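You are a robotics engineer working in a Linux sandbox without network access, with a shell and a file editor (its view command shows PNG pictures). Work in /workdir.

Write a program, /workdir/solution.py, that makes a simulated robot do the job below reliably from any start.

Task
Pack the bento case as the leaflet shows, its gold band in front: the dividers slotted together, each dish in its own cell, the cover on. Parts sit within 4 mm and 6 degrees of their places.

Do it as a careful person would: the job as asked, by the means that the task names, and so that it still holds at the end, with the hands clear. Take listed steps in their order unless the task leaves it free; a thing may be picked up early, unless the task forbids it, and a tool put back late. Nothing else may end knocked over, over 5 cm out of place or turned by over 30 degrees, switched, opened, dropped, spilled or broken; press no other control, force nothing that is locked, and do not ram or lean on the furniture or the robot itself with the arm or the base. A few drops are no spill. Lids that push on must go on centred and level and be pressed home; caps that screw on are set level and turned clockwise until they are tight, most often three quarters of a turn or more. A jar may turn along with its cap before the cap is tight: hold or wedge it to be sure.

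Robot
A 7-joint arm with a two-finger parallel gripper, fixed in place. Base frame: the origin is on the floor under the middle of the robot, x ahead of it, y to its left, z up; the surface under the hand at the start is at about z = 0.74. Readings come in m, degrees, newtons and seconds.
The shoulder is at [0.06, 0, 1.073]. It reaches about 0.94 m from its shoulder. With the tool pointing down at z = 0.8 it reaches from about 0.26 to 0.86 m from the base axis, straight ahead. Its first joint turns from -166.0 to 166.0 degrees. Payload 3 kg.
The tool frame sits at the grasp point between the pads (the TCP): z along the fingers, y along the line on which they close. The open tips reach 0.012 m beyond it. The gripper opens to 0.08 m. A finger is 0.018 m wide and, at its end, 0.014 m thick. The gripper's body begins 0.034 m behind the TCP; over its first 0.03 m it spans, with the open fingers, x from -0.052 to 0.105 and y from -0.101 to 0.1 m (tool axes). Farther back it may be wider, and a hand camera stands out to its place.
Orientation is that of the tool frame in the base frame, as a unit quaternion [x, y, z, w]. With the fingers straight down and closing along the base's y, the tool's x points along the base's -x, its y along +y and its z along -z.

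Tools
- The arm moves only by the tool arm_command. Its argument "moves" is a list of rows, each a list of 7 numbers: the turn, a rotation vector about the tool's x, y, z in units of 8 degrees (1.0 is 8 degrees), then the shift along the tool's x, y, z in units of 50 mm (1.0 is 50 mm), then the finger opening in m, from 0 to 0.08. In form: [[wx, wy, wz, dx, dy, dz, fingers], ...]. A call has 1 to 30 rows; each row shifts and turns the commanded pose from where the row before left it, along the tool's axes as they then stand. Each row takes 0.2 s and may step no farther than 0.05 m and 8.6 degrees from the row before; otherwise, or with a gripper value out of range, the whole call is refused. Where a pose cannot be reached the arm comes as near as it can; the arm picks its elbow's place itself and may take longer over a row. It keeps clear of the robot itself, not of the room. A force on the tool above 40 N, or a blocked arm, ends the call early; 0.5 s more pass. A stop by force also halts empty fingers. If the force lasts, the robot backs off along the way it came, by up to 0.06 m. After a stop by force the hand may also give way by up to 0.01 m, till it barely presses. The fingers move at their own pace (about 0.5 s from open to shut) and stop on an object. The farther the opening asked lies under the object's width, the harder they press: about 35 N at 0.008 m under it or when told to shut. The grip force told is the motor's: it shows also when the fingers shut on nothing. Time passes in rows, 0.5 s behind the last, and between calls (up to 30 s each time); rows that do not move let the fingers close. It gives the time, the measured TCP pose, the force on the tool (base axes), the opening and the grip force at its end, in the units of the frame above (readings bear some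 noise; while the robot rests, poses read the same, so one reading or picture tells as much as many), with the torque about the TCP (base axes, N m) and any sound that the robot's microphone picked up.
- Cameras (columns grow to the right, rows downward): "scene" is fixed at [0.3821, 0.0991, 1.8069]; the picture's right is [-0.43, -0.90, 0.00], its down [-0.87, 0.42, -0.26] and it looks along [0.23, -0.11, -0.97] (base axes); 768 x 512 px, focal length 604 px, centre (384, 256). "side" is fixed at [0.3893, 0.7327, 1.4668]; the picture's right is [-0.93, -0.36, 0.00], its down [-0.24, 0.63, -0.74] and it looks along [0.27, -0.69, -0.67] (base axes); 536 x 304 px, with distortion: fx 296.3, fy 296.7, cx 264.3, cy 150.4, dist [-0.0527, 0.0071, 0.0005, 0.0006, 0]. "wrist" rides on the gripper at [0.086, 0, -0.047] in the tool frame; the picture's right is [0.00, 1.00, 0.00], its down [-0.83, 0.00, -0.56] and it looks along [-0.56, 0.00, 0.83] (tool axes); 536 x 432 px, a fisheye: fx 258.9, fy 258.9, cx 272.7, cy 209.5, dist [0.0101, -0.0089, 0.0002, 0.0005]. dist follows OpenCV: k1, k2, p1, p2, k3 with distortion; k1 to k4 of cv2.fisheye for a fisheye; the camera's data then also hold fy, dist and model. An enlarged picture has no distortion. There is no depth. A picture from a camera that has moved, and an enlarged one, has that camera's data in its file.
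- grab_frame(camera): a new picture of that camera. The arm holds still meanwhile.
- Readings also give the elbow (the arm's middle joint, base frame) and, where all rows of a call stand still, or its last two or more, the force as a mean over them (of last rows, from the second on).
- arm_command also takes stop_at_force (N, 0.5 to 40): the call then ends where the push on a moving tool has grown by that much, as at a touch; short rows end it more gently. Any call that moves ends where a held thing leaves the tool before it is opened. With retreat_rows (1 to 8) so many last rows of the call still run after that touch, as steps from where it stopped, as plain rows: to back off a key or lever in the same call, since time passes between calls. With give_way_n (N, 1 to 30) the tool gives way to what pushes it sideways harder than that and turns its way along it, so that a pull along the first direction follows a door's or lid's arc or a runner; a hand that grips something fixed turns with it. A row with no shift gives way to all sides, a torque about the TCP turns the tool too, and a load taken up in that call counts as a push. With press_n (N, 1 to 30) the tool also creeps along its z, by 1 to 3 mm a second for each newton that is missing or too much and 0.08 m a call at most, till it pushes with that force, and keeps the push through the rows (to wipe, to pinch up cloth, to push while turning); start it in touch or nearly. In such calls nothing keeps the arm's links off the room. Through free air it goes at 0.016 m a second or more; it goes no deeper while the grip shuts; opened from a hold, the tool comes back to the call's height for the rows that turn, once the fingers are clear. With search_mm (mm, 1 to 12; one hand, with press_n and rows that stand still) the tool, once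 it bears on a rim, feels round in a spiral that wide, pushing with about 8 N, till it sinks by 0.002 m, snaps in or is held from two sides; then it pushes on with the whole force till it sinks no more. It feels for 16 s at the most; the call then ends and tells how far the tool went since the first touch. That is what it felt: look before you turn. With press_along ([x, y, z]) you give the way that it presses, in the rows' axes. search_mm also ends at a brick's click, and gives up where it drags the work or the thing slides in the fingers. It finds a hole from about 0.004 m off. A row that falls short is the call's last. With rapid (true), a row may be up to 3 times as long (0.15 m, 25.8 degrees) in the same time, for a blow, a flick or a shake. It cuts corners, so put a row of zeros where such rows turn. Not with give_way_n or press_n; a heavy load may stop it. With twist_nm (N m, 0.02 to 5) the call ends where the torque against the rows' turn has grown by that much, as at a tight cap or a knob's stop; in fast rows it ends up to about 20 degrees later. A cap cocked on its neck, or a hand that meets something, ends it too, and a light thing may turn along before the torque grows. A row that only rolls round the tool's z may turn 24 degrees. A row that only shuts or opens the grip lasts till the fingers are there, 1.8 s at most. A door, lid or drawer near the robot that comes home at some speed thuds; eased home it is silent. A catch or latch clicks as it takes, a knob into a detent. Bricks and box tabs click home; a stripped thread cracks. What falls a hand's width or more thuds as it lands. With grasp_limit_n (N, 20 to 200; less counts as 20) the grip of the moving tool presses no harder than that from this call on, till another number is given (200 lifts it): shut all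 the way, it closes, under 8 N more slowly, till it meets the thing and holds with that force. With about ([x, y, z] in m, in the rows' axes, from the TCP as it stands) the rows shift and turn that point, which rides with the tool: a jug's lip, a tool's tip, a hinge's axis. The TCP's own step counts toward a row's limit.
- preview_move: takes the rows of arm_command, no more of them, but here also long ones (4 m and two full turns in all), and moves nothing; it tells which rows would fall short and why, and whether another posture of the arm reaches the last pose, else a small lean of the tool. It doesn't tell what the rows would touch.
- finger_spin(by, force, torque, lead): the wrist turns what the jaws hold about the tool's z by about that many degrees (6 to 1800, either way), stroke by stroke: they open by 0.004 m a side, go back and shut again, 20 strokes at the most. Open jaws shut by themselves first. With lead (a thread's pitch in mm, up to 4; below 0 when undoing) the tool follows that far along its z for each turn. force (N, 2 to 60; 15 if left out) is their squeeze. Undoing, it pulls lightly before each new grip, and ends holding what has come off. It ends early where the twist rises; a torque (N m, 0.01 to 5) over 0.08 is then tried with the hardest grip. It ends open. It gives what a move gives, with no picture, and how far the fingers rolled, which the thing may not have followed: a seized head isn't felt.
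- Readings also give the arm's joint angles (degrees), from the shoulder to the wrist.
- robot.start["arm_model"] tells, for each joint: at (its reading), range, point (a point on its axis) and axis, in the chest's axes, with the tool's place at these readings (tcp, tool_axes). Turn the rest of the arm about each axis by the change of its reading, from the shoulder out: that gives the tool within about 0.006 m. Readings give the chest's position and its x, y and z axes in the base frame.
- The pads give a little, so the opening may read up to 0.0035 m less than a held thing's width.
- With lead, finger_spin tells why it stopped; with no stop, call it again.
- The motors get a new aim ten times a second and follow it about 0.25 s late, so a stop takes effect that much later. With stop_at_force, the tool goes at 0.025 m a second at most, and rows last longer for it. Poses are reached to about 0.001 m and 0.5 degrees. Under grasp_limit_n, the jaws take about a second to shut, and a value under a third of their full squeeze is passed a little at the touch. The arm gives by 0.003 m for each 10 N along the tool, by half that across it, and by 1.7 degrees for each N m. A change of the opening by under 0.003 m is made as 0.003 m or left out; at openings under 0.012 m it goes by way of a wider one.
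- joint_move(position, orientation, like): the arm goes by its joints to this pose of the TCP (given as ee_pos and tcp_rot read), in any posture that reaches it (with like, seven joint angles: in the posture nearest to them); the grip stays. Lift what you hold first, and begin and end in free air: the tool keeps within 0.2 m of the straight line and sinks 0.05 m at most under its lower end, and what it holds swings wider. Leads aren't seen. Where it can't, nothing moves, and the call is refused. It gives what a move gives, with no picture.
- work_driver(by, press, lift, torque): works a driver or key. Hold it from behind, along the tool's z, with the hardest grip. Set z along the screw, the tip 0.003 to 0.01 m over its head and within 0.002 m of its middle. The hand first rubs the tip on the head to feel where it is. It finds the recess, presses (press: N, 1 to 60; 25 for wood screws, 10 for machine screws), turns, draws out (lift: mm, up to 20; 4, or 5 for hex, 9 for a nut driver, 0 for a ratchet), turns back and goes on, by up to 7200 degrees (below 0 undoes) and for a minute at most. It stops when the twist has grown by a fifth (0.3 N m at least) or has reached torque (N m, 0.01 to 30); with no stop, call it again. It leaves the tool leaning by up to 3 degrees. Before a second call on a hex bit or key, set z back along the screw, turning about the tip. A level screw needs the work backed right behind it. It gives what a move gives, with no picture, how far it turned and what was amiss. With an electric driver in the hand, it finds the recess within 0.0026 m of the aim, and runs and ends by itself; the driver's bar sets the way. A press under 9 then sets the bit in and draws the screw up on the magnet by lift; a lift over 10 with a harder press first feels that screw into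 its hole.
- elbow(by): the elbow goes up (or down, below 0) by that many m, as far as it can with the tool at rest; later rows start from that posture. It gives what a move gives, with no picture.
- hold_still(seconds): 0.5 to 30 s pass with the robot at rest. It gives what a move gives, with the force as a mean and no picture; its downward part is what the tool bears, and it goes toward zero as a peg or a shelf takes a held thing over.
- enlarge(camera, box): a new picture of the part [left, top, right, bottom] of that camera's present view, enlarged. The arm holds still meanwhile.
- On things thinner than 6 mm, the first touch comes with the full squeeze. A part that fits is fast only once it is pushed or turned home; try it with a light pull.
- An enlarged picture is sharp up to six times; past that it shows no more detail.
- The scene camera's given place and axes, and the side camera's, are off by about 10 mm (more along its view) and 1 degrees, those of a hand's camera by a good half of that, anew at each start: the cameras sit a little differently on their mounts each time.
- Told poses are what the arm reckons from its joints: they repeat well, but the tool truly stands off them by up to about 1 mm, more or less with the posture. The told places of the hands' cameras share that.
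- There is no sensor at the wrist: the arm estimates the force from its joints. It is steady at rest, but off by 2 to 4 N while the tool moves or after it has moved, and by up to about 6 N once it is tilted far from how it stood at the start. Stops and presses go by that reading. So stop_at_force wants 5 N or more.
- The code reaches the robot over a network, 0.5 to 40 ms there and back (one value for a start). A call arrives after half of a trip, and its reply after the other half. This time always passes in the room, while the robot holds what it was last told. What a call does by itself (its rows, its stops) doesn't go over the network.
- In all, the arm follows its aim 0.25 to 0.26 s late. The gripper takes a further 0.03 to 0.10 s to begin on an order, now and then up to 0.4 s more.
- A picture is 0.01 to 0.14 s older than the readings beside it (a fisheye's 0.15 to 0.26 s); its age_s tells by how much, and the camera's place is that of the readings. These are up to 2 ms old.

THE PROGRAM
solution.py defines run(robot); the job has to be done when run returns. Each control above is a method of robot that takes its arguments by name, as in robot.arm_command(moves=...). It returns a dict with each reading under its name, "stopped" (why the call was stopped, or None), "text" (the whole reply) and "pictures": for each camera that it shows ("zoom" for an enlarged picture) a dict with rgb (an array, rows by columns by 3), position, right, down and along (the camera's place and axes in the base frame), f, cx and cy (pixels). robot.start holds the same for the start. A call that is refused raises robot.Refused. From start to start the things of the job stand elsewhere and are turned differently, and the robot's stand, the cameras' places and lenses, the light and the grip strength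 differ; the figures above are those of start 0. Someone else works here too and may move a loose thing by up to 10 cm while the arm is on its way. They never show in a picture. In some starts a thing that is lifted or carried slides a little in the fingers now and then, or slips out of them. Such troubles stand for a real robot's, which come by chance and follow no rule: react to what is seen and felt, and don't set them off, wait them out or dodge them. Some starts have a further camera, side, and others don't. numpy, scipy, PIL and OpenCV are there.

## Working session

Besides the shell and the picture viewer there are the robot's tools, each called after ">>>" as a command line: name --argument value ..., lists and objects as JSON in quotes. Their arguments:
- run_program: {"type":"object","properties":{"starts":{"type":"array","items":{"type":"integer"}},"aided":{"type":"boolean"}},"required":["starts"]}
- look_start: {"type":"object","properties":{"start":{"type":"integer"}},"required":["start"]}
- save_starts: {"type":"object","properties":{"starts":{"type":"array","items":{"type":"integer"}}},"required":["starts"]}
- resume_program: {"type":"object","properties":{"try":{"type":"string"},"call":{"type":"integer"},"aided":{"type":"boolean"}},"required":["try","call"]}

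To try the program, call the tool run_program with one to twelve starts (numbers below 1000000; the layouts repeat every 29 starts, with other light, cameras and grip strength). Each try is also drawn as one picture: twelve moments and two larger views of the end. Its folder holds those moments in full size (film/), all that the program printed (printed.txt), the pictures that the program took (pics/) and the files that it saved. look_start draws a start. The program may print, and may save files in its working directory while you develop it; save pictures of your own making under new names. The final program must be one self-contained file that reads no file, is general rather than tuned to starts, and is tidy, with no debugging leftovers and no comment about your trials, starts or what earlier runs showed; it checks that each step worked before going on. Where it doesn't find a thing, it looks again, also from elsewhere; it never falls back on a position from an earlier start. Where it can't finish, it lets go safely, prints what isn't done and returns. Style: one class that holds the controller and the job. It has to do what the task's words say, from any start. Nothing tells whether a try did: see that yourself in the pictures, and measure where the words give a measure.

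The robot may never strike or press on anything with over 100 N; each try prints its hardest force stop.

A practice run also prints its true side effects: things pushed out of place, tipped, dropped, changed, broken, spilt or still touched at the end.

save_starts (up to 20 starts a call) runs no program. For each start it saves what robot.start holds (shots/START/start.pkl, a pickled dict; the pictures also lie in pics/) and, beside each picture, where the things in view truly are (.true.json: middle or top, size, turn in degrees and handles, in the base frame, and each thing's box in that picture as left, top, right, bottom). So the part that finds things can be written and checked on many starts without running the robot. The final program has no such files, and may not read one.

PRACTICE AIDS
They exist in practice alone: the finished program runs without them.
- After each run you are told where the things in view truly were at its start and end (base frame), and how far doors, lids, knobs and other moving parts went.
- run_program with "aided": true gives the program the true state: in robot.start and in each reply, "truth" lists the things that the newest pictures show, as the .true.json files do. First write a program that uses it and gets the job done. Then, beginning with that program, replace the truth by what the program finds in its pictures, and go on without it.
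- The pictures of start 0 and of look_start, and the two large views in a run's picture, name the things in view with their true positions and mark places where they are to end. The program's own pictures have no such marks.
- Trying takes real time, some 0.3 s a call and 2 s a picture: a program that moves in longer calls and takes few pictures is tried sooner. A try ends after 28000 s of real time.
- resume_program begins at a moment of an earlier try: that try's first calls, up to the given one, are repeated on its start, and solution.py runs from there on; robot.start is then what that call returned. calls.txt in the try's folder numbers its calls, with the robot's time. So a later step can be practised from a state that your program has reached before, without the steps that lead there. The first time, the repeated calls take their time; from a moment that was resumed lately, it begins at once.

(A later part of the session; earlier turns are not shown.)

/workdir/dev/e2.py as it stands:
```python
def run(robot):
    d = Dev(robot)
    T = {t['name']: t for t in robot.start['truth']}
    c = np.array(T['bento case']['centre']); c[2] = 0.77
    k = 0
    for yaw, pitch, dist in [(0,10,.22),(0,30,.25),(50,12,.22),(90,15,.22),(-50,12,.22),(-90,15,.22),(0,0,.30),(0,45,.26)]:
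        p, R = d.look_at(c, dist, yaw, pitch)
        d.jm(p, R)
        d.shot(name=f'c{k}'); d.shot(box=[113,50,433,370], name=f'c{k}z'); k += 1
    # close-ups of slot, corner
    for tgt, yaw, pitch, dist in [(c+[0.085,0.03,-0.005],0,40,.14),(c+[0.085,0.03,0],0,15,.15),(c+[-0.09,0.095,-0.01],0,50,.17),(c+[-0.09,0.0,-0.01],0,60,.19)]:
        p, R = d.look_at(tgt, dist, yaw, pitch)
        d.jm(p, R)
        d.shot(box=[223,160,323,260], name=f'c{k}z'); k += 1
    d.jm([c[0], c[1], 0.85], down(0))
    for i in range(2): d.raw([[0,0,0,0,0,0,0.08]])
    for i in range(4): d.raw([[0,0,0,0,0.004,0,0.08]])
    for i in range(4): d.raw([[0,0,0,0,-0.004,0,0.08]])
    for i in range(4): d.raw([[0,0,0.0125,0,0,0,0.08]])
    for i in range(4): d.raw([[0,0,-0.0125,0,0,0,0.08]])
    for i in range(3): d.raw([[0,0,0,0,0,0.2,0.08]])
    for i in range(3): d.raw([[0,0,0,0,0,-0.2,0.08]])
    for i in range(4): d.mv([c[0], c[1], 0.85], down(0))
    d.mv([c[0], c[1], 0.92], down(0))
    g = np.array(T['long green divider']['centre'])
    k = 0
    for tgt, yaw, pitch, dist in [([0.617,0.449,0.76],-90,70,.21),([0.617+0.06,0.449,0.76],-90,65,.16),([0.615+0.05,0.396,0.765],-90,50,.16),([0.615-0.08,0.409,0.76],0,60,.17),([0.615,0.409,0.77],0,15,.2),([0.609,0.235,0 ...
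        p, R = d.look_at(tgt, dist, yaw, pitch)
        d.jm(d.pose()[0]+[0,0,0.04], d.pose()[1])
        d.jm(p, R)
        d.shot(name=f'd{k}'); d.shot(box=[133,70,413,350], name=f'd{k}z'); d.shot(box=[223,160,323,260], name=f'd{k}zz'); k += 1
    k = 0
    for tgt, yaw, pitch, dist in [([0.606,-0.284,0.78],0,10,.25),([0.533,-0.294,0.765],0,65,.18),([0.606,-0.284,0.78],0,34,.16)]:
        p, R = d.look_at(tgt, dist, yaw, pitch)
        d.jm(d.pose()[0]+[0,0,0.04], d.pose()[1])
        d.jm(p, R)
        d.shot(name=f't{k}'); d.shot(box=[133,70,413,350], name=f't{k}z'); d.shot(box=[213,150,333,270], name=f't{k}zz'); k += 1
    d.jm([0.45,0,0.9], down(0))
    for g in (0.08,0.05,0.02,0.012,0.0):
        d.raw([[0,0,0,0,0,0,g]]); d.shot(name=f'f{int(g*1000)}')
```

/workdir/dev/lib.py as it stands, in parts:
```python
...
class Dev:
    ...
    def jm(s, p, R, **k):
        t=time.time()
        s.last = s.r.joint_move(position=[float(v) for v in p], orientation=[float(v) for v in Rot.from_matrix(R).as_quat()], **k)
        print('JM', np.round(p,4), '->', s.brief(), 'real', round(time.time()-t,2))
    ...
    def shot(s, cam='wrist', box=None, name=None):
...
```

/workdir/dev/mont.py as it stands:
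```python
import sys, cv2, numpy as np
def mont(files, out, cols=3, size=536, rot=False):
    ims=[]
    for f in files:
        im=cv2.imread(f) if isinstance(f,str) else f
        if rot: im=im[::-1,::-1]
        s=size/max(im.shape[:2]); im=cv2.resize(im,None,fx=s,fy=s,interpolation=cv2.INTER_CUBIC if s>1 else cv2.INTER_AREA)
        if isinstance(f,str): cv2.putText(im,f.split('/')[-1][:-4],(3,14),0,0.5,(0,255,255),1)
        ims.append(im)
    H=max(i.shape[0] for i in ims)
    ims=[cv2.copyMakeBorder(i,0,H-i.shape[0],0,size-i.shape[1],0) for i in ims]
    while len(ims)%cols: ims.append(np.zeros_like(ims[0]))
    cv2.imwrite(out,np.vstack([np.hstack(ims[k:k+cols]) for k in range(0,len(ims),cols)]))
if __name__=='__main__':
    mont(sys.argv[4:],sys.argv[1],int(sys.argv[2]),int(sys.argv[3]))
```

```bash
cd /workdir/runs/006_start3; cut -c1-260 printed.txt | sed 's/| moment[^|]*|[^|]*|[^|]*|/|/' | head -48; python3 ../../dev/mont.py ../../tmp/a.png 4 480 c{0..11}z.png
```

```text
JM [ 0.6249 -0.008   0.9085] -> clock: 2.9 | ee_pos: [0.6244, -0.0084, 0.9092] | tcp_rot: [0.0, 0.978, 0.0, -0.21] | contact_force: [1.4, -0.1, -0.5] | joint angles: [1.4, 27.8, -2.5, 101.7, 0
JM [ 0.5613 -0.008   0.9333] -> clock: 5.4 | ee_pos: [0.5613, -0.0076, 0.9335] | tcp_rot: [0.0, 0.999, 0.0, -0.038] | contact_force: [0.9, -1.2, 0.3] | joint angles: [1.8, 5.6, -2.7, 132.9, 0.
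JM [0.6143 0.0043 0.9091] -> clock: 6.9 | ee_pos: [0.6142, 0.0042, 0.9093] | tcp_rot: [-0.415, 0.889, -0.082, -0.176] | contact_force: [1.2, -0.7, -0.9] | joint angles: [-4.5, 21.9, 10.1, 11
JM [6.040e-01 8.000e-04 9.098e-01] -> clock: 8.4 | ee_pos: [0.6046, 0.0012, 0.9102] | tcp_rot: [0.698, -0.696, 0.119, 0.118] | contact_force: [0.9, -0.9, 0.6] | joint angles: [-21.3, 15.7, 26
JM [ 0.6143 -0.0203  0.9091] -> clock: 11.2 | ee_pos: [0.6149, -0.02, 0.909] | tcp_rot: [0.415, 0.889, 0.079, -0.176] | contact_force: [0.0, -1.5, -0.8] | joint angles: [21.8, 25.2, -30.7, 11
JM [ 0.604  -0.0168  0.9098] -> clock: 12.7 | ee_pos: [0.6044, -0.0167, 0.9099] | tcp_rot: [0.698, 0.696, 0.12, -0.117] | contact_force: [0.7, 0.5, 0.7] | joint angles: [27.2, 17.2, -34.1, 12
JM [ 0.6486 -0.008   0.9828] -> clock: 15.0 | ee_pos: [0.6486, -0.0083, 0.9829] | tcp_rot: [0.001, 0.956, -0.001, -0.292] | contact_force: [1.1, -0.2, -1.5] | joint angles: [-9.0, 35.1, 11.2,
JM [ 0.5134 -0.008   0.9237] -> clock: 17.9 | ee_pos: [0.5131, -0.0079, 0.9238] | tcp_rot: [0.001, 0.996, 0.001, 0.094] | contact_force: [0.7, -1.8, 0.4] | joint angles: [-7.3, -4.6, 6.5, 153.
JM [0.6893 0.022  0.8341] -> clock: 19.8 | ee_pos: [0.6898, 0.0222, 0.8341] | tcp_rot: [0.001, 0.999, -0.001, 0.05] | contact_force: [-0.6, -0.3, -0.1] | joint angles: [8.9, 31.6, -6.8, 113.
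JM [0.7159 0.022  0.8422] -> clock: 21.6 | ee_pos: [0.7164, 0.022, 0.8418] | tcp_rot: [0.002, 0.986, -0.001, -0.166] | contact_force: [0.1, -0.8, -0.7] | joint angles: [4.5, 46.3, -3.6, 80.9
JM [0.4793 0.087  0.8474] -> clock: 24.4 | ee_pos: [0.4793, 0.087, 0.8474] | tcp_rot: [0.001, 0.991, 0.0, 0.137] | contact_force: [-0.1, -1.5, 0.1] | joint angles: [-20.2, 8.4, 22.0, 154.4, -5
JM [ 0.4473 -0.008   0.85  ] -> clock: 28.6 | ee_pos: [0.4474, -0.0073, 0.8495] | tcp_rot: [0.0, 0.975, 0.0, 0.224] | contact_force: [2.0, -1.8, 0.8] | joint angles: [71.9, -64.6, -99.8, 161.3
JM [ 0.604 -0.008  0.85 ] -> clock: 30.7 | ee_pos: [0.6044, -0.0078, 0.85] | tcp_rot: [0.0, 1.0, 0.001, -0.002] | contact_force: [0.6, -0.7, -0.7] | joint angles: [108.2, -60.9, -105.2, 122.6
RAW [0.   0.   0.   0.   0.   0.   0.08] 1 -> clock: 31.4 | ee_pos: [0.6043, -0.0081, 0.85] | tcp_rot: [0.0, 1.0, 0.001, -0.001] | contact_force: [0.7, -0.6, -0.6] | mean force: [0.66, -0.63, -0.65] | moment: [-0.12, 0.19, -0.05] | grip_width: 0.08 | finger_fo
RAW [0.   0.   0.   0.   0.   0.   0.08] 1 -> clock: 32.1 | ee_pos: [0.6043, -0.0081, 0.85] | tcp_rot: [0.0, 1.0, 0.001, -0.001] | contact_force: [0.7, -0.7, -0.7] | mean force: [0.68, -0.63, -0.67] | moment: [-0.11, 0.19, -0.05] | grip_width: 0.08 | finger_fo
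RAW [0.    0.    0.    0.    0.004 0.    0.08 ] 1 -> clock: 32.8 | ee_pos: [0.6043, -0.0081, 0.85] | tcp_rot: [0.0, 1.0, 0.001, -0.001] | contact_force: [0.6, -0.7, -0.7] | joint angles: [10
RAW [0.    0.    0.    0.    0.004 0.    0.08 ] 1 -> clock: 33.6 | ee_pos: [0.6043, -0.0081, 0.85] | tcp_rot: [0.0, 1.0, 0.001, -0.001] | contact_force: [0.7, -0.6, -0.6] | joint angles: [10
RAW [0.    0.    0.    0.    0.004 0.    0.08 ] 1 -> clock: 34.3 | ee_pos: [0.6043, -0.0081, 0.85] | tcp_rot: [0.0, 1.0, 0.001, -0.001] | contact_force: [0.6, -0.6, -0.8] | joint angles: [10
RAW [0.    0.    0.    0.    0.004 0.    0.08 ] 1 -> clock: 35.0 | ee_pos: [0.6047, -0.0072, 0.8497] | tcp_rot: [0.0, 1.0, 0.001, -0.001] | contact_force: [0.4, -1.0, 0.1] | joint angles: [108
RAW [ 0.     0.     0.     0.    -0.004  0.     0.08 ] 1 -> clock: 35.8 | ee_pos: [0.6047, -0.0072, 0.8497] | tcp_rot: [0.0, 1.0, 0.001, -0.001] | contact_force: [0.5, -1.0, 0.0] | joint angle
RAW [ 0.     0.     0.     0.    -0.004  0.     0.08 ] 1 -> clock: 36.5 | ee_pos: [0.6042, -0.0079, 0.8499] | tcp_rot: [0.0, 1.0, 0.001, -0.001] | contact_force: [0.5, -1.1, 0.3] | joint ang
RAW [ 0.     0.     0.     0.    -0.004  0.     0.08 ] 1 -> clock: 37.2 | ee_pos: [0.6042, -0.0079, 0.8498] | tcp_rot: [0.0, 1.0, 0.001, -0.001] | contact_force: [0.4, -1.0, 0.3] | joint ang
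RAW [ 0.     0.     0.     0.    -0.004  0.     0.08 ] 1 -> clock: 37.9 | ee_pos: [0.6042, -0.0079, 0.8498] | tcp_rot: [0.0, 1.0, 0.001, -0.001] | contact_force: [0.5, -1.1, 0.3] | joint angl
RAW [0.     0.     0.0125 0.     0.     0.     0.08  ] 1 -> clock: 38.7 | ee_pos: [0.6042, -0.0079, 0.8498] | tcp_rot: [0.0, 1.0, 0.001, -0.001] | contact_force: [0.4, -1.0, 0.4] | joint angl
RAW [0.     0.     0.0125 0.     0.     0.     0.08  ] 1 -> clock: 39.4 | ee_pos: [0.6042, -0.0079, 0.8498] | tcp_rot: [0.0, 1.0, 0.001, -0.001] | contact_force: [0.5, -1.1, 0.4] | joint angl
RAW [0.     0.     0.0125 0.     0.     0.     0.08  ] 1 -> clock: 40.1 | ee_pos: [0.6042, -0.0079, 0.8498] | tcp_rot: [0.0, 1.0, 0.001, -0.001] | contact_force: [0.6, -1.0, 0.3] | joint angl
RAW [0.     0.     0.0125 0.     0.     0.     0.08  ] 1 -> clock: 40.8 | ee_pos: [0.6042, -0.0078, 0.8498] | tcp_rot: [0.004, 1.0, 0.001, -0.001] | contact_force: [0.4, -1.4, 0.3] | joint ang
RAW [ 0.      0.     -0.0125  0.      0.      0.      0.08  ] 1 -> clock: 41.6 | ee_pos: [0.6042, -0.0079, 0.8498] | tcp_rot: [0.004, 1.0, 0.001, -0.001] | contact_force: [0.4, -1.4, 0.3] | joi
RAW [ 0.      0.     -0.0125  0.      0.      0.      0.08  ] 1 -> clock: 42.3 | ee_pos: [0.6042, -0.0079, 0.8498] | tcp_rot: [0.004, 1.0, 0.001, -0.001] | contact_force: [0.5, -1.4, 0.3] | jo
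RAW [ 0.      0.     -0.0125  0.      0.      0.      0.08  ] 1 -> clock: 43.0 | ee_pos: [0.6042, -0.0079, 0.8498] | tcp_rot: [0.0, 1.0, 0.001, -0.001] | contact_force: [0.0, -1.6, 0.3] | joi
RAW [ 0.      0.     -0.0125  0.      0.      0.      0.08  ] 1 -> clock: 43.8 | ee_pos: [0.6042, -0.0078, 0.8498] | tcp_rot: [0.0, 1.0, 0.001, -0.001] | contact_force: [0.0, -1.7, 0.4] | joint
RAW [0.   0.   0.   0.   0.   0.2  0.08] 1 -> clock: 44.5 | ee_pos: [0.6043, -0.0081, 0.8404] | tcp_rot: [0.0, 1.0, 0.001, -0.001] | contact_force: [0.5, -1.3, 0.3] | joint angles: [108.8, -6
RAW [0.   0.   0.   0.   0.   0.2  0.08] 1 -> clock: 45.2 | ee_pos: [0.6041, -0.0084, 0.8295] | tcp_rot: [0.0, 1.0, 0.001, -0.002] | contact_force: [0.3, -0.9, 0.3] | joint angles: [109.5, -61
RAW [0.   0.   0.   0.   0.   0.2  0.08] 1 -> clock: 45.9 | ee_pos: [0.6039, -0.008, 0.8201] | tcp_rot: [0.0, 1.0, 0.001, -0.001] | contact_force: [-0.2, -0.2, 0.3] | joint angles: [110.2, -6
RAW [ 0.    0.    0.    0.    0.   -0.2   0.08] 1 -> clock: 46.7 | ee_pos: [0.604, -0.0076, 0.8295] | tcp_rot: [0.0, 1.0, 0.001, -0.001] | contact_force: [0.3, 0.0, 0.1] | joint angles: [109
RAW [ 0.    0.    0.    0.    0.   -0.2   0.08] 1 -> clock: 47.4 | ee_pos: [0.6041, -0.0083, 0.8402] | tcp_rot: [0.0, 1.0, 0.001, -0.001] | contact_force: [1.1, 0.0, -0.8] | joint angles: [1
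RAW [ 0.    0.    0.    0.    0.   -0.2   0.08] 1 -> clock: 48.1 | ee_pos: [0.604, -0.0079, 0.8495] | tcp_rot: [0.0, 1.0, 0.001, -0.001] | contact_force: [0.7, 0.2, -1.5] | joint angles: [10
MV [ 0.604 -0.008  0.85 ] -> clock: 48.8 | ee_pos: [0.6038, -0.0077, 0.8498] | tcp_rot: [0.0, 1.0, -0.002, 0.003] | contact_force: [0.8, -0.4, -0.9] | joint angles: [108.2, -60.2, -105.4, 123
MV [ 0.604 -0.008  0.85 ] -> clock: 49.6 | ee_pos: [0.6045, -0.0083, 0.8502] | tcp_rot: [0.0, 1.0, 0.001, -0.001] | contact_force: [0.9, -1.1, -0.8] | joint angles: [108.3, -60.4, -105.4, 12
MV [ 0.604 -0.008  0.85 ] -> clock: 50.3 | ee_pos: [0.6044, -0.0084, 0.8502] | tcp_rot: [0.0, 1.0, 0.001, -0.001] | contact_force: [1.0, -1.1, -0.8] | joint angles: [108.2, -60.4, -105.4, 12
MV [ 0.604 -0.008  0.85 ] -> clock: 51.0 | ee_pos: [0.6035, -0.0077, 0.8503] | tcp_rot: [0.0, 1.0, 0.001, -0.001] | contact_force: [1.3, -0.6, -0.9] | joint angles: [108.2, -60.3, -105.3, 122.
MV [ 0.604 -0.008  0.92 ] -> clock: 52.0 | ee_pos: [0.6036, -0.0079, 0.9209] | tcp_rot: [0.0, 1.0, -0.002, 0.003] | contact_force: [-0.7, -0.6, 0.0] | joint angles: [103.6, -57.0, -96.2, 123
JM [ 0.6036 -0.0079  0.9609] -> clock: 52.8 | ee_pos: [0.6038, -0.0073, 0.9611] | tcp_rot: [0.0, 1.0, -0.002, 0.003] | contact_force: [-0.6, -0.7, -0.6] | joint angles: [101.6, -52.9, -92.2,
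Traceback (most recent call last):
```

View /workdir/tmp/a.png

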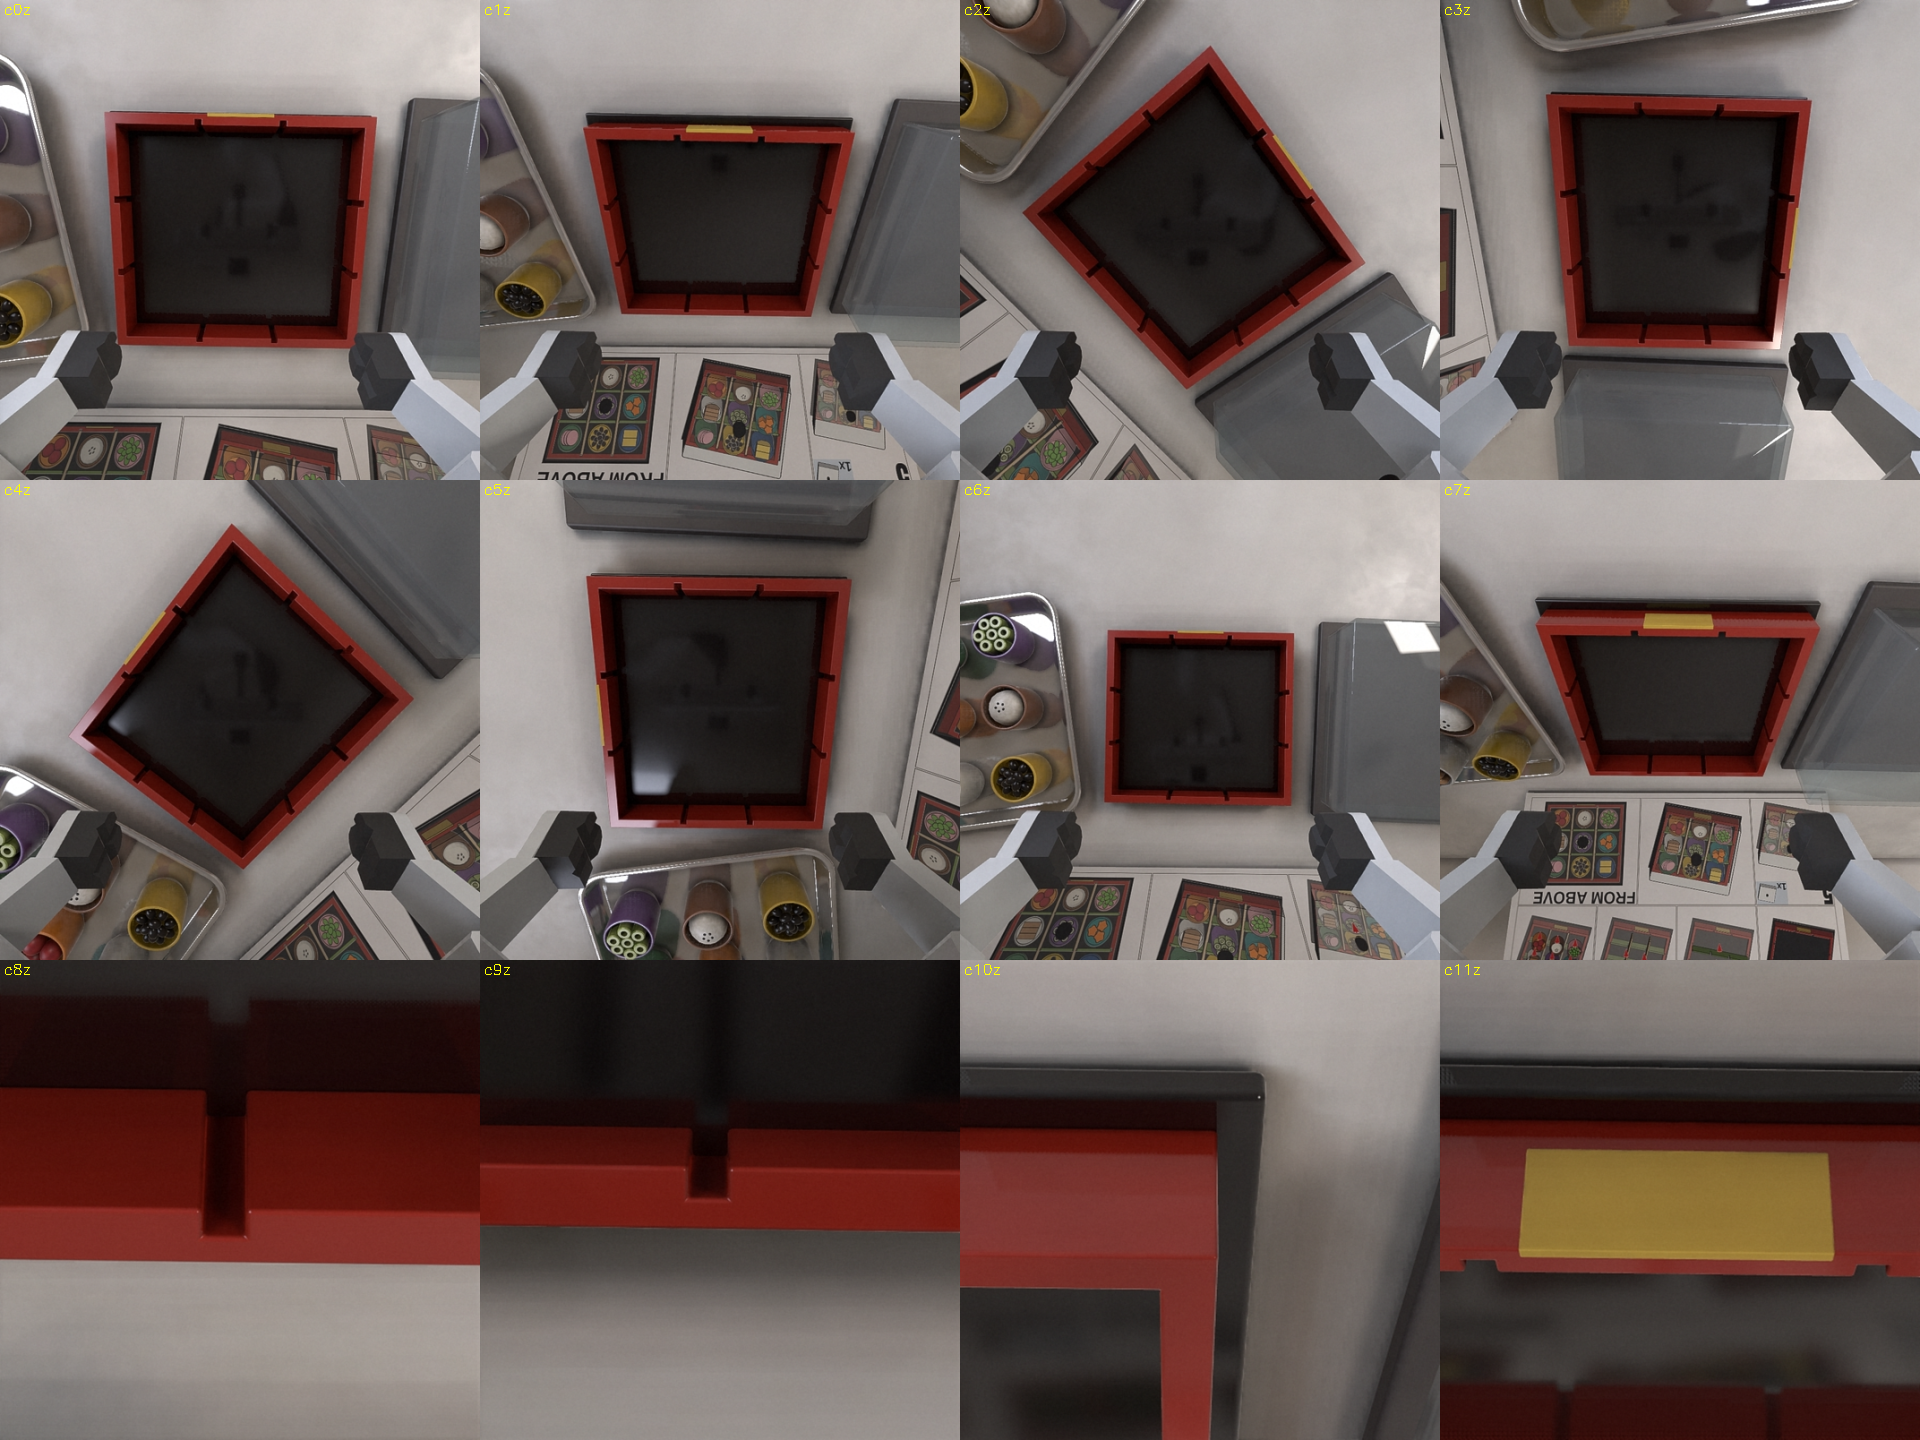

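```bash
cd /workdir; cat > dev/vis0.py <<'EOF'
import numpy as np, cv2, pickle
from scipy.spatial.transform import Rotation as Rot
from scipy.optimize import least_squares
from scipy.ndimage import map_coordinates
class View:
    def __init__(s, pic, fix=np.zeros(6)):
        s.pic=pic; s.rgb=pic['rgb']; s.img=cv2.GaussianBlur(s.rgb.astype(np.float32),(0,0),0.7)
        R=np.array([pic['right'],pic['down'],pic['along']]).T
        u,_,vt=np.linalg.svd(R); s.R0=u@vt; s.p0=np.array(pic['position']); s.set(fix)
    def set(s,fix):
        s.p=s.p0+s.R0@fix[:3]; s.R=s.R0@Rot.from_rotvec(fix[3:6]).as_matrix()
    def project(s,P):
        c=(np.asarray(P)-s.p)@s.R; pic=s.pic
        if pic.get('model')=='fisheye':
            r=np.hypot(c[...,0],c[...,1])+1e-12; th=np.arctan2(r,c[...,2]); k=pic['dist']; t2=th*th
            g=th*(1+t2*(k[0]+t2*(k[1]+t2*(k[2]+t2*k[3]))))/r
        else: g=1/c[...,2]
        return np.stack([pic['cx']+pic['f']*c[...,0]*g, pic['cy']+pic.get('fy',pic['f'])*c[...,1]*g],-1)
    def ray(s,uv):
        uv=np.asarray(uv,float); pic=s.pic
        x=(uv[...,0]-pic['cx'])/pic['f']; y=(uv[...,1]-pic['cy'])/pic['f']
        if pic.get('model')=='fisheye':
            r=np.hypot(x,y)+1e-12; th=r.copy(); k=pic['dist']
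            for _ in range(5):
                t2=th*th; th=r/(1+t2*(k[0]+t2*(k[1]+t2*(k[2]+t2*k[3]))))
            d=np.stack([x/r*np.sin(th),y/r*np.sin(th),np.cos(th)],-1)
        else: d=np.stack([x,y,np.ones_like(x)],-1)
        return d@s.R.T
    def hit(s,uv,z,ax=2):
        d=s.ray(uv); return s.p+d*((z-s.p[ax])/d[...,ax])[...,None]
    def ortho(s,o,ex,ey,w,h,res):
        X,Y=np.meshgrid(np.arange(-w/2,w/2+1e-9,res),np.arange(h/2,-h/2-1e-9,-res))
        uv=s.project(np.array(o)+X[...,None]*ex+Y[...,None]*ey).astype(np.float32)
        return cv2.remap(s.rgb,uv[...,0],uv[...,1],cv2.INTER_CUBIC)
def load(f,fix=np.zeros(6)): return View(pickle.load(open(f,'rb'))['pic'],fix)
def rz(a): return np.array([[np.cos(a),-np.sin(a),0],[np.sin(a),np.cos(a),0],[0,0,1]])
def edges(v,P,T,N,feat,reach):
    uv=v.project(P); t=v.project(P+T*1e-4)-uv; t/=np.linalg.norm(t,axis=1)[:,None]
    n=np.stack([-t[:,1],t[:,0]],1); n*=np.sign(((v.project(P+N*1e-4)-uv)*n).sum(1))[:,None]
    k=np.arange(-reach-1,reach+1.01,0.5)
    S=uv[:,None]+k[None,:,None]*n[:,None]
    pr=map_coordinates(feat,[S[...,1],S[...,0]],order=1,cval=np.nan)
    g=pr[:,:-2]-pr[:,2:]; g=np.nan_to_num(g,nan=-1e3)
    i=np.clip(g.argmax(1),1,g.shape[1]-2); a=np.arange(len(g))
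    l,m,r=g[a,i-1],g[a,i],g[a,i+1]
    off=k[1:-1][i]+0.5*np.clip(0.5*(l-r)/np.minimum(l-2*m+r,-1e-6),-1,1)
    return uv+off[:,None]*n,n,m
EOF
cat > dev/fit1.py <<'EOF'
from vis0 import *
import sys
D='/workdir/runs/006_start3/'
for suffix in ('z',''):
  V=[load(D+f'c{k}{suffix}.pkl') for k in range(8)]
  def model(g):
    P=[];T=[];N=[];K=[]
    for kind,(hx,hy,sg) in enumerate([(g[0],g[1],1),(g[2],g[3],-1)]):
        for sx in (1,-1):
            for t in np.linspace(-.92,.92,24):
                if abs(abs(t*0.082)-0.028)>.006:
                    P.append([sx*hx,t*0.082,0]);T.append([0,1,0]);N.append([sx*sg,0,0]);K.append(kind)
                if abs(abs(t*0.09)-0.03)>.006 and not (sx<0 and kind==0 and abs(t*0.09)<0.03):
                    P.append([t*0.09,sx*hy,0]);T.append([1,0,0]);N.append([0,sx*sg,0]);K.append(kind)
    return map(np.array,(P,T,N,K))
  x=np.r_[np.zeros(6),0.604,-0.008,0.772,np.radians(-91),0.098,0.0905,0.089,0.0815]
  for reach in (12,8,5,3,2,2):
    obs=[]
    P,T,N,K=model(x[10:]); R=rz(x[9]); W=P@R.T+x[6:9]
    for v in V:
        v.set(x[:6]); f=v.img[...,0]-v.img[...,1]
        e,n,m=edges(v,W,T@R.T,N@R.T,f,reach)
        facing=((v.p-W)*(N@R.T)).sum(1)>0
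        ok=(m>4)&(~facing if reach>4 else (~facing|(K==1)))
        obs.append((e,n,ok))
    def res(y):
        P,T,N,K=model(y[10:]); W=P@rz(y[9]).T+y[6:9]; out=[]
        for v,(e,n,ok) in zip(V,obs):
            v.set(y[:6]); out.append(((v.project(W)-e)*n).sum(1)[ok])
        res.o=out
        return np.concatenate(out+[(y[10:]-x[10:])*(1e4 if reach>6 else 1)])
    r=least_squares(res,x,loss='cauchy',f_scale=max(.5,reach/4),x_scale=1e-3); x=r.x; res(x)
    print(reach,np.round(x[:3]*1e3,2),np.round(np.degrees(x[3:6]),2),np.round(x[6:9],4),round(np.degrees(x[9]),2),np.round(x[10:]*1e3,2),[round(float(np.median(abs(o))),2) for o in res.o])
  if suffix: np.save('/workdir/tmp/fix3.npy',x)
x=np.load('/workdir/tmp/fix3.npy')
R=rz(x[9])
v=load(D+'c0z.pkl',x[:6]); cv2.imwrite('/workdir/tmp/a.png',v.ortho(x[6:9],R[:,0],R[:,1],.22,.22,.0002)[...,::-1])
EOF
cd dev; python3 fit1.py
```

```text
12 [2.29 2.89 1.15] [ 0.33 -0.18 -0.1 ] [ 0.6044 -0.0079  0.7706] -90.9 [97.91 90.46 89.   81.68] [0.23, 0.29, 0.3, 0.44, 0.39, 0.26, 0.29, 0.18]
8 [2.34 2.87 1.08] [ 0.32 -0.19 -0.09] [ 0.6044 -0.0079  0.7708] -90.91 [97.87 90.4  89.   81.79] [0.19, 0.24, 0.24, 0.4, 0.38, 0.23, 0.26, 0.16]
5 [2.25 2.75 1.95] [ 0.28 -0.18 -0.08] [ 0.6045 -0.0079  0.7713] -90.91 [97.28 89.81 89.   81.77] [0.19, 0.21, 0.26, 0.42, 0.41, 0.22, 0.16, 0.12]
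3 [2.25 2.33 2.17] [ 0.17 -0.18  0.01] [ 0.6044 -0.0078  0.7718] -91.02 [97.   89.55 89.47 81.92] [0.2, 0.27, 0.28, 0.51, 0.46, 0.31, 0.13, 0.14]
2 [2.26 2.4  2.28] [ 0.18 -0.18 -0.01] [ 0.6044 -0.0079  0.7717] -91.0 [96.98 89.52 89.47 81.87] [0.2, 0.25, 0.32, 0.42, 0.48, 0.28, 0.12, 0.14]
2 [2.24 2.39 2.31] [ 0.18 -0.18 -0.01] [ 0.6045 -0.0079  0.7717] -91.0 [96.97 89.52 89.47 81.87] [0.2, 0.25, 0.32, 0.42, 0.47, 0.29, 0.13, 0.15]
12 [3.24 2.55 1.91] [ 0.2  -0.32  0.18] [ 0.6045 -0.0079  0.7698] -91.21 [97.93 90.47 89.   81.58] [0.15, 0.2, 0.13, 0.18, 0.23, 0.32, 0.33, 0.13]
8 [3.21 2.54 1.88] [ 0.2  -0.32  0.21] [ 0.6045 -0.0079  0.77  ] -91.24 [97.88 90.43 89.   81.65] [0.11, 0.18, 0.12, 0.16, 0.27, 0.31, 0.33, 0.12]
5 [3.18 2.31 4.31] [ 0.13 -0.33  0.2 ] [ 0.6045 -0.0079  0.7707] -91.23 [96.54 89.14 89.   81.19] [0.12, 0.22, 0.14, 0.15, 0.26, 0.28, 0.18, 0.13]
3 [3.31 1.76 4.16] [-0.   -0.36  0.27] [ 0.6045 -0.0079  0.771 ] -91.31 [96.46 89.06 88.99 81.51] [0.15, 0.26, 0.21, 0.19, 0.28, 0.32, 0.19, 0.14]
2 [3.31 1.83 4.31] [ 0.01 -0.36  0.25] [ 0.6045 -0.0079  0.771 ] -91.29 [96.41 89.01 88.95 81.45] [0.15, 0.27, 0.21, 0.18, 0.28, 0.3, 0.16, 0.14]
2 [3.3  1.83 4.31] [ 0.01 -0.36  0.24] [ 0.6045 -0.0079  0.771 ] -91.29 [96.41 89.01 88.95 81.45] [0.16, 0.27, 0.21, 0.17, 0.29, 0.29, 0.17, 0.14]
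```

```bash
cd /workdir; python3 - <<'EOF'
s=open('dev/e2.py').read()
a=s.index('    # close-ups'); b=s.index("    g = np.array(T['long green")
s=s[:a]+s[b:]
s=s.replace("[(0,10,.22),(0,30,.25),(50,12,.22),(90,15,.22),(-50,12,.22),(-90,15,.22),(0,0,.30),(0,45,.26)]","[(0,10,.22)]")
s=s.replace("([0.617,0.449,0.76],-90,70,.21),([0.617+0.06,0.449,0.76],-90,65,.16),([0.615+0.05,0.396,0.765],-90,50,.16),([0.615-0.08,0.409,0.76],0,60,.17),([0.615,0.409,0.77],0,15,.2),([0.609,0.235,0.80],0,70,.27),([0.609,0.235,0.80],0,15,.25)",
"([0.615,0.409,0.77],0,15,.2),([0.615-0.08,0.409,0.76],0,50,.17),([0.617,0.449,0.76],-80,55,.2),([0.617-0.06,0.449,0.76],-80,55,.16),([0.615-0.05,0.396,0.765],-80,45,.16),([0.609,0.235,0.80],0,60,.25),([0.609,0.235,0.80],0,15,.25),([0.609,0.235,0.81],0,50,.16)")
s=s.replace("([0.533,-0.294,0.765],0,65,.18)","([0.533,-0.294,0.765],0,58,.18)")
s=s.replace("""        d.jm(p, R)
        d.shot(name=f'd""","""        try: d.jm(p, R, like=[20,20,0,110,0,50,20])
        except robot.Refused as e: print(e)
        d.shot(name=f'd""").replace("""        d.jm(p, R)
        d.shot(name=f't""","""        try: d.jm(p, R, like=[-20,20,0,110,0,50,-20])
        except robot.Refused as e: print(e)
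        d.shot(name=f't""")
s=s.replace("d.shot(name=f'f{int(g*1000)}')","d.shot(name=f'f{int(g*1000)}'); d.shot(box=[133,150,413,430], name=f'f{int(g*1000)}z')")
open('dev/e3.py','w').write(s)
EOF
cat dev/lib.py dev/e3.py > solution.py; sed -i "s/pic\['cx'\]/(pic['cx']-.5)/g; s/pic\['cy'\]/(pic['cy']-.5)/g" dev/vis0.py; cd dev; python3 fit1.py | sed -n '6p;12p'
```

```text
2 [2.25 2.39 2.31] [ 0.26 -0.26  0.02] [ 0.6045 -0.0079  0.7718] -91.04 [96.96 89.52 89.46 81.88] [0.19, 0.24, 0.3, 0.43, 0.48, 0.3, 0.14, 0.14]
2 [3.24 1.78 4.32] [ 0.11 -0.46  0.25] [ 0.6045 -0.0079  0.771 ] -91.3 [96.41 89.01 88.95 81.45] [0.15, 0.26, 0.21, 0.17, 0.29, 0.29, 0.16, 0.13]
```

>>> run_program --starts '[3]' --aided true

```text
start 3: the program ran to its end; ended at 46 s after 74 calls; force stops 0; side effects: none; picture: runs/007_start3/film.png
truly, at the start (base frame, m): bento case middle [0.604, -0.008, 0.756], turned -91.0 degrees; long green divider middle [0.615, 0.396, 0.761], turned -2.0 degrees; short pale divider middle [0.617, 0.449, 0.761], turned -2.0 degrees; long green divider middle [0.614, 0.369, 0.761], turned -2.0 degrees; short pale divider middle [0.616, 0.422, 0.761], turned -2.0 degrees; clear cover middle [0.609, 0.235, 0.79], turned -92.0 degrees; blue omelette dish middle [0.617, -0.361, 0.764], turned -82.0 degrees; yellow black bean dish middle [0.668, -0.196, 0.764], turned -82.0 degrees; green radish dish middle [0.533, -0.294, 0.764], turned -82.0 degrees; teal carrot dish middle [0.69, -0.351, 0.764], turned -82.0 degrees; purple knotweed dish middle [0.522, -0.217, 0.764], turned -82.0 degrees; white pork dish middle [0.679, -0.274, 0.764], turned -82.0 degrees; pink soy bean dish middle [0.544, -0.372, 0.764], turned -82.0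 degrees; brown rice dish middle [0.595, -0.207, 0.764], turned -82.0 degrees; orange plum dish middle [0.606, -0.284, 0.764], turned -82.0 degrees; square steel tray middle [0.606, -0.284, 0.75], turned -82.0 degrees
truly, at the end (base frame, m): bento case middle [0.604, -0.008, 0.756], turned -91.0 degrees; long green divider middle [0.615, 0.396, 0.761], turned -2.0 degrees; short pale divider middle [0.617, 0.449, 0.761], turned -2.0 degrees; long green divider middle [0.614, 0.369, 0.761], turned -2.0 degrees; short pale divider middle [0.616, 0.422, 0.761], turned -2.0 degrees; clear cover middle [0.609, 0.235, 0.79], turned -92.0 degrees; blue omelette dish middle [0.617, -0.361, 0.764], turned -82.0 degrees; yellow black bean dish middle [0.668, -0.196, 0.764], turned -82.0 degrees; green radish dish middle [0.533, -0.294, 0.764], turned -82.0 degrees; teal carrot dish middle [0.69, -0.351, 0.764], turned -82.0 degrees; purple knotweed dish middle [0.522, -0.217, 0.764], turned -82.0 degrees; white pork dish middle [0.679, -0.274, 0.764], turned -82.0 degrees; pink soy bean dish middle [0.544, -0.372, 0.764], turned -82.0 degrees; brown rice dish middle [0.595, -0.207, 0.764], turned -82.0 degrees; orange plum dish middle [0.606, -0.284, 0.764], turned -82.0 degrees; square steel tray middle [0.606, -0.284, 0.75], turned -82.0 degrees
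38.0, 2.7, -74.8] real 0.39
JM [ 0.4784 -0.2939  0.8916] -> clock: 37.5 | ee_pos: [0.4781, -0.2935, 0.8914] | tcp_rot: [0.0, 0.978, 0.0, 0.206] | contact_force: [-1.2, -1.1, 0.0] | moment: [0.03, 0.01, 0.05] | grip_width: 0.08 | finger_force: 0.0 | joint angles: [-67.1, 9.8, 34.1, 144.1, 44.4, 11.0, -76.7] real 0.18
JM [ 0.6023 -0.284   0.8653] -> clock: 39.5 | ee_pos: [0.602, -0.2838, 0.8647] | tcp_rot: [0.0, 1.0, -0.002, -0.001] | contact_force: [0.0, -0.4, 0.7] | moment: [-0.14, 0.14, 0.02] | grip_width: 0.08 | finger_force: 0.1 | joint angles: [-22.5, 27.1, -5.3, 113.7, 3.5, 39.3, -29.9] real 0.3
JM [0.45 0.   0.9 ] -> clock: 41.6 | ee_pos: [0.45, 0.0003, 0.8997] | tcp_rot: [0.002, 1.0, 0.001, 0.0] | contact_force: [1.4, -0.9, -0.1] | moment: [0.0, 0.17, -0.18] | grip_width: 0.08 | finger_force: 0.0 | joint angles: [-4.5, -8.0, 4.8, 157.8, 1.6, 30.2, -0.9] real 0.32
RAW [0.   0.   0.   0.   0.   0.   0.08] 1 -> clock: 42.4 | ee_pos: [0.45, 0.0003, 0.8997] | tcp_rot: [0.002, 1.0, 0.001, 0.001] | contact_force: [0.9, -1.2, 0.6] | mean force: [0.85, -1.11, 0.5] | moment: [-0.02, 0.19, 0.01] | grip_width: 0.08 | finger_force: 0.0 | joint angles: [-4.5, -8.0, 4.8, 157.9, 1.4, 30.1, -0.8]
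RAW [0.   0.   0.   0.   0.   0.   0.05] 1 -> clock: 43.4 | ee_pos: [0.45, 0.0003, 0.8997] | tcp_rot: [0.002, 1.0, 0.001, 0.001] | contact_force: [0.8, -1.1, 0.6] | mean force: [0.79, -1.15, 0.59] | moment: [-0.04, 0.18, 0.01] | grip_width: 0.0499 | finger_force: 0.0 | joint angles: [-4.5, -8.0, 4.8, 157.9, 1.4, 30.1, -0.8]
RAW [0.   0.   0.   0.   0.   0.   0.02] 1 -> clock: 44.4 | ee_pos: [0.45, 0.0003, 0.8997] | tcp_rot: [0.002, 1.0, 0.001, 0.001] | contact_force: [0.8, -1.2, 0.6] | mean force: [0.78, -1.15, 0.59] | moment: [-0.03, 0.18, 0.01] | grip_width: 0.0198 | finger_force: 0.1 | joint angles: [-4.5, -8.0, 4.8, 157.9, 1.4, 30.1, -0.8]
RAW [0.    0.    0.    0.    0.    0.    0.012] 1 -> clock: 45.4 | ee_pos: [0.45, 0.0003, 0.8997] | tcp_rot: [0.002, 1.0, 0.001, 0.001] | contact_force: [0.7, -1.1, 0.6] | mean force: [0.79, -1.15, 0.59] | moment: [-0.03, 0.17, 0.0] | grip_width: 0.0122 | finger_force: 0.0 | joint angles: [-4.5, -8.0, 4.8, 157.9, 1.4, 30.1, -0.8]
RAW [0. 0. 0. 0. 0. 0. 0.] 1 -> clock: 46.3 | ee_pos: [0.45, 0.0003, 0.8997] | tcp_rot: [0.002, 1.0, 0.001, 0.001] | contact_force: [0.7, -1.2, 0.5] | mean force: [0.77, -1.16, 0.59] | moment: [-0.03, 0.18, 0.01] | grip_width: 0.0 | finger_force: 33.4 | joint angles: [-4.5, -8.0, 4.8, 157.9, 1.4, 30.1, -0.8]
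```

View /workdir/tmp/a.png

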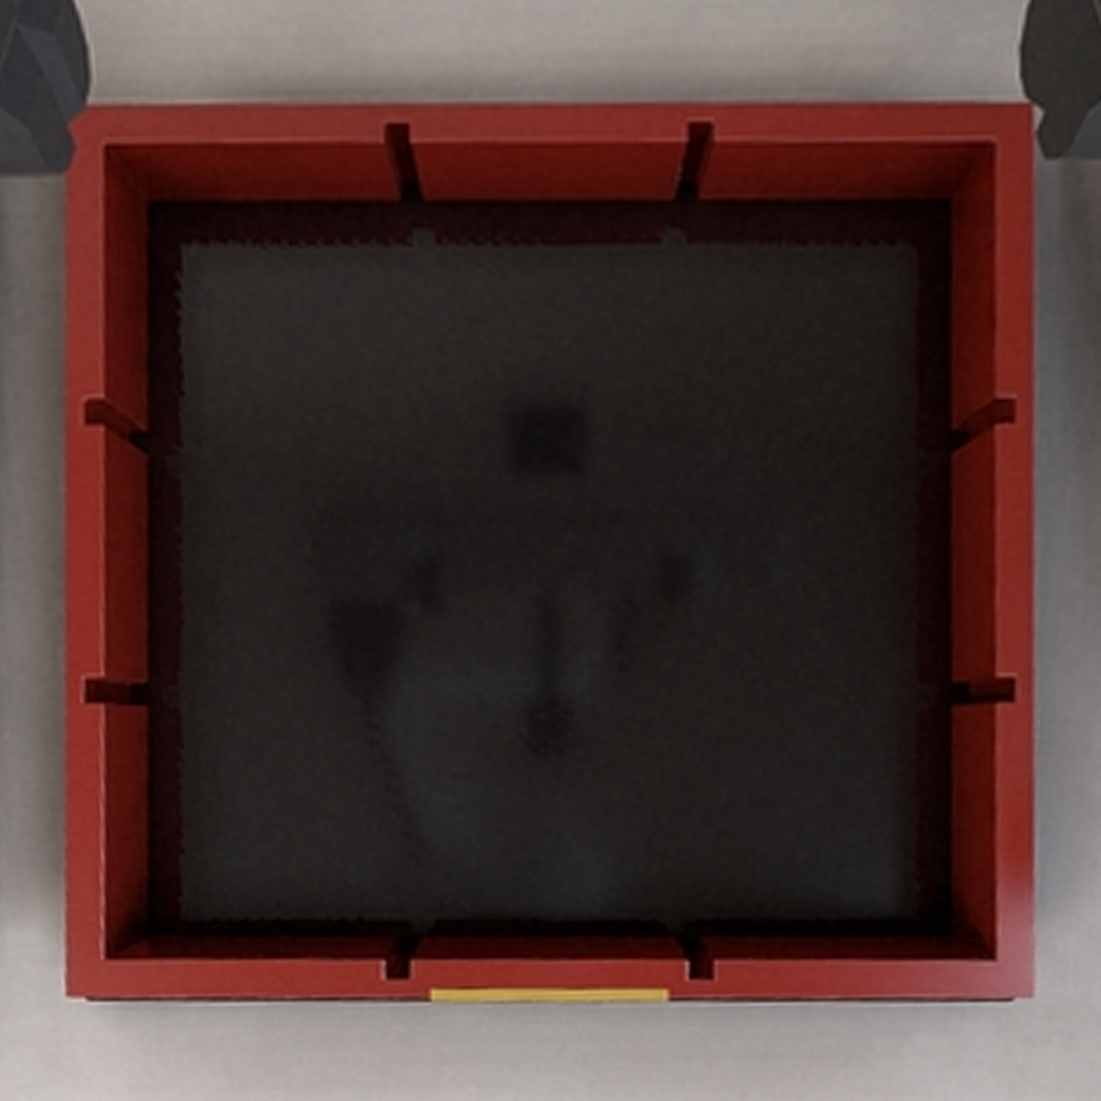

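```bash
cd /workdir/runs/007_start3; grep -c "no way" printed.txt; python3 ../../dev/mont.py ../../tmp/a.png 4 480 d0z.png d1z.png d2z.png d2zz.png d3zz.png d4z.png d4zz.png d1zz.png d5z.png d6z.png d7z.png d7zz.png; python3 ../../dev/mont.py ../../tmp/b.png 4 480 t0z.png t1z.png t1zz.png t2zz.png f80z.png f50z.png f12z.png f0z.png
```

```text
0
```

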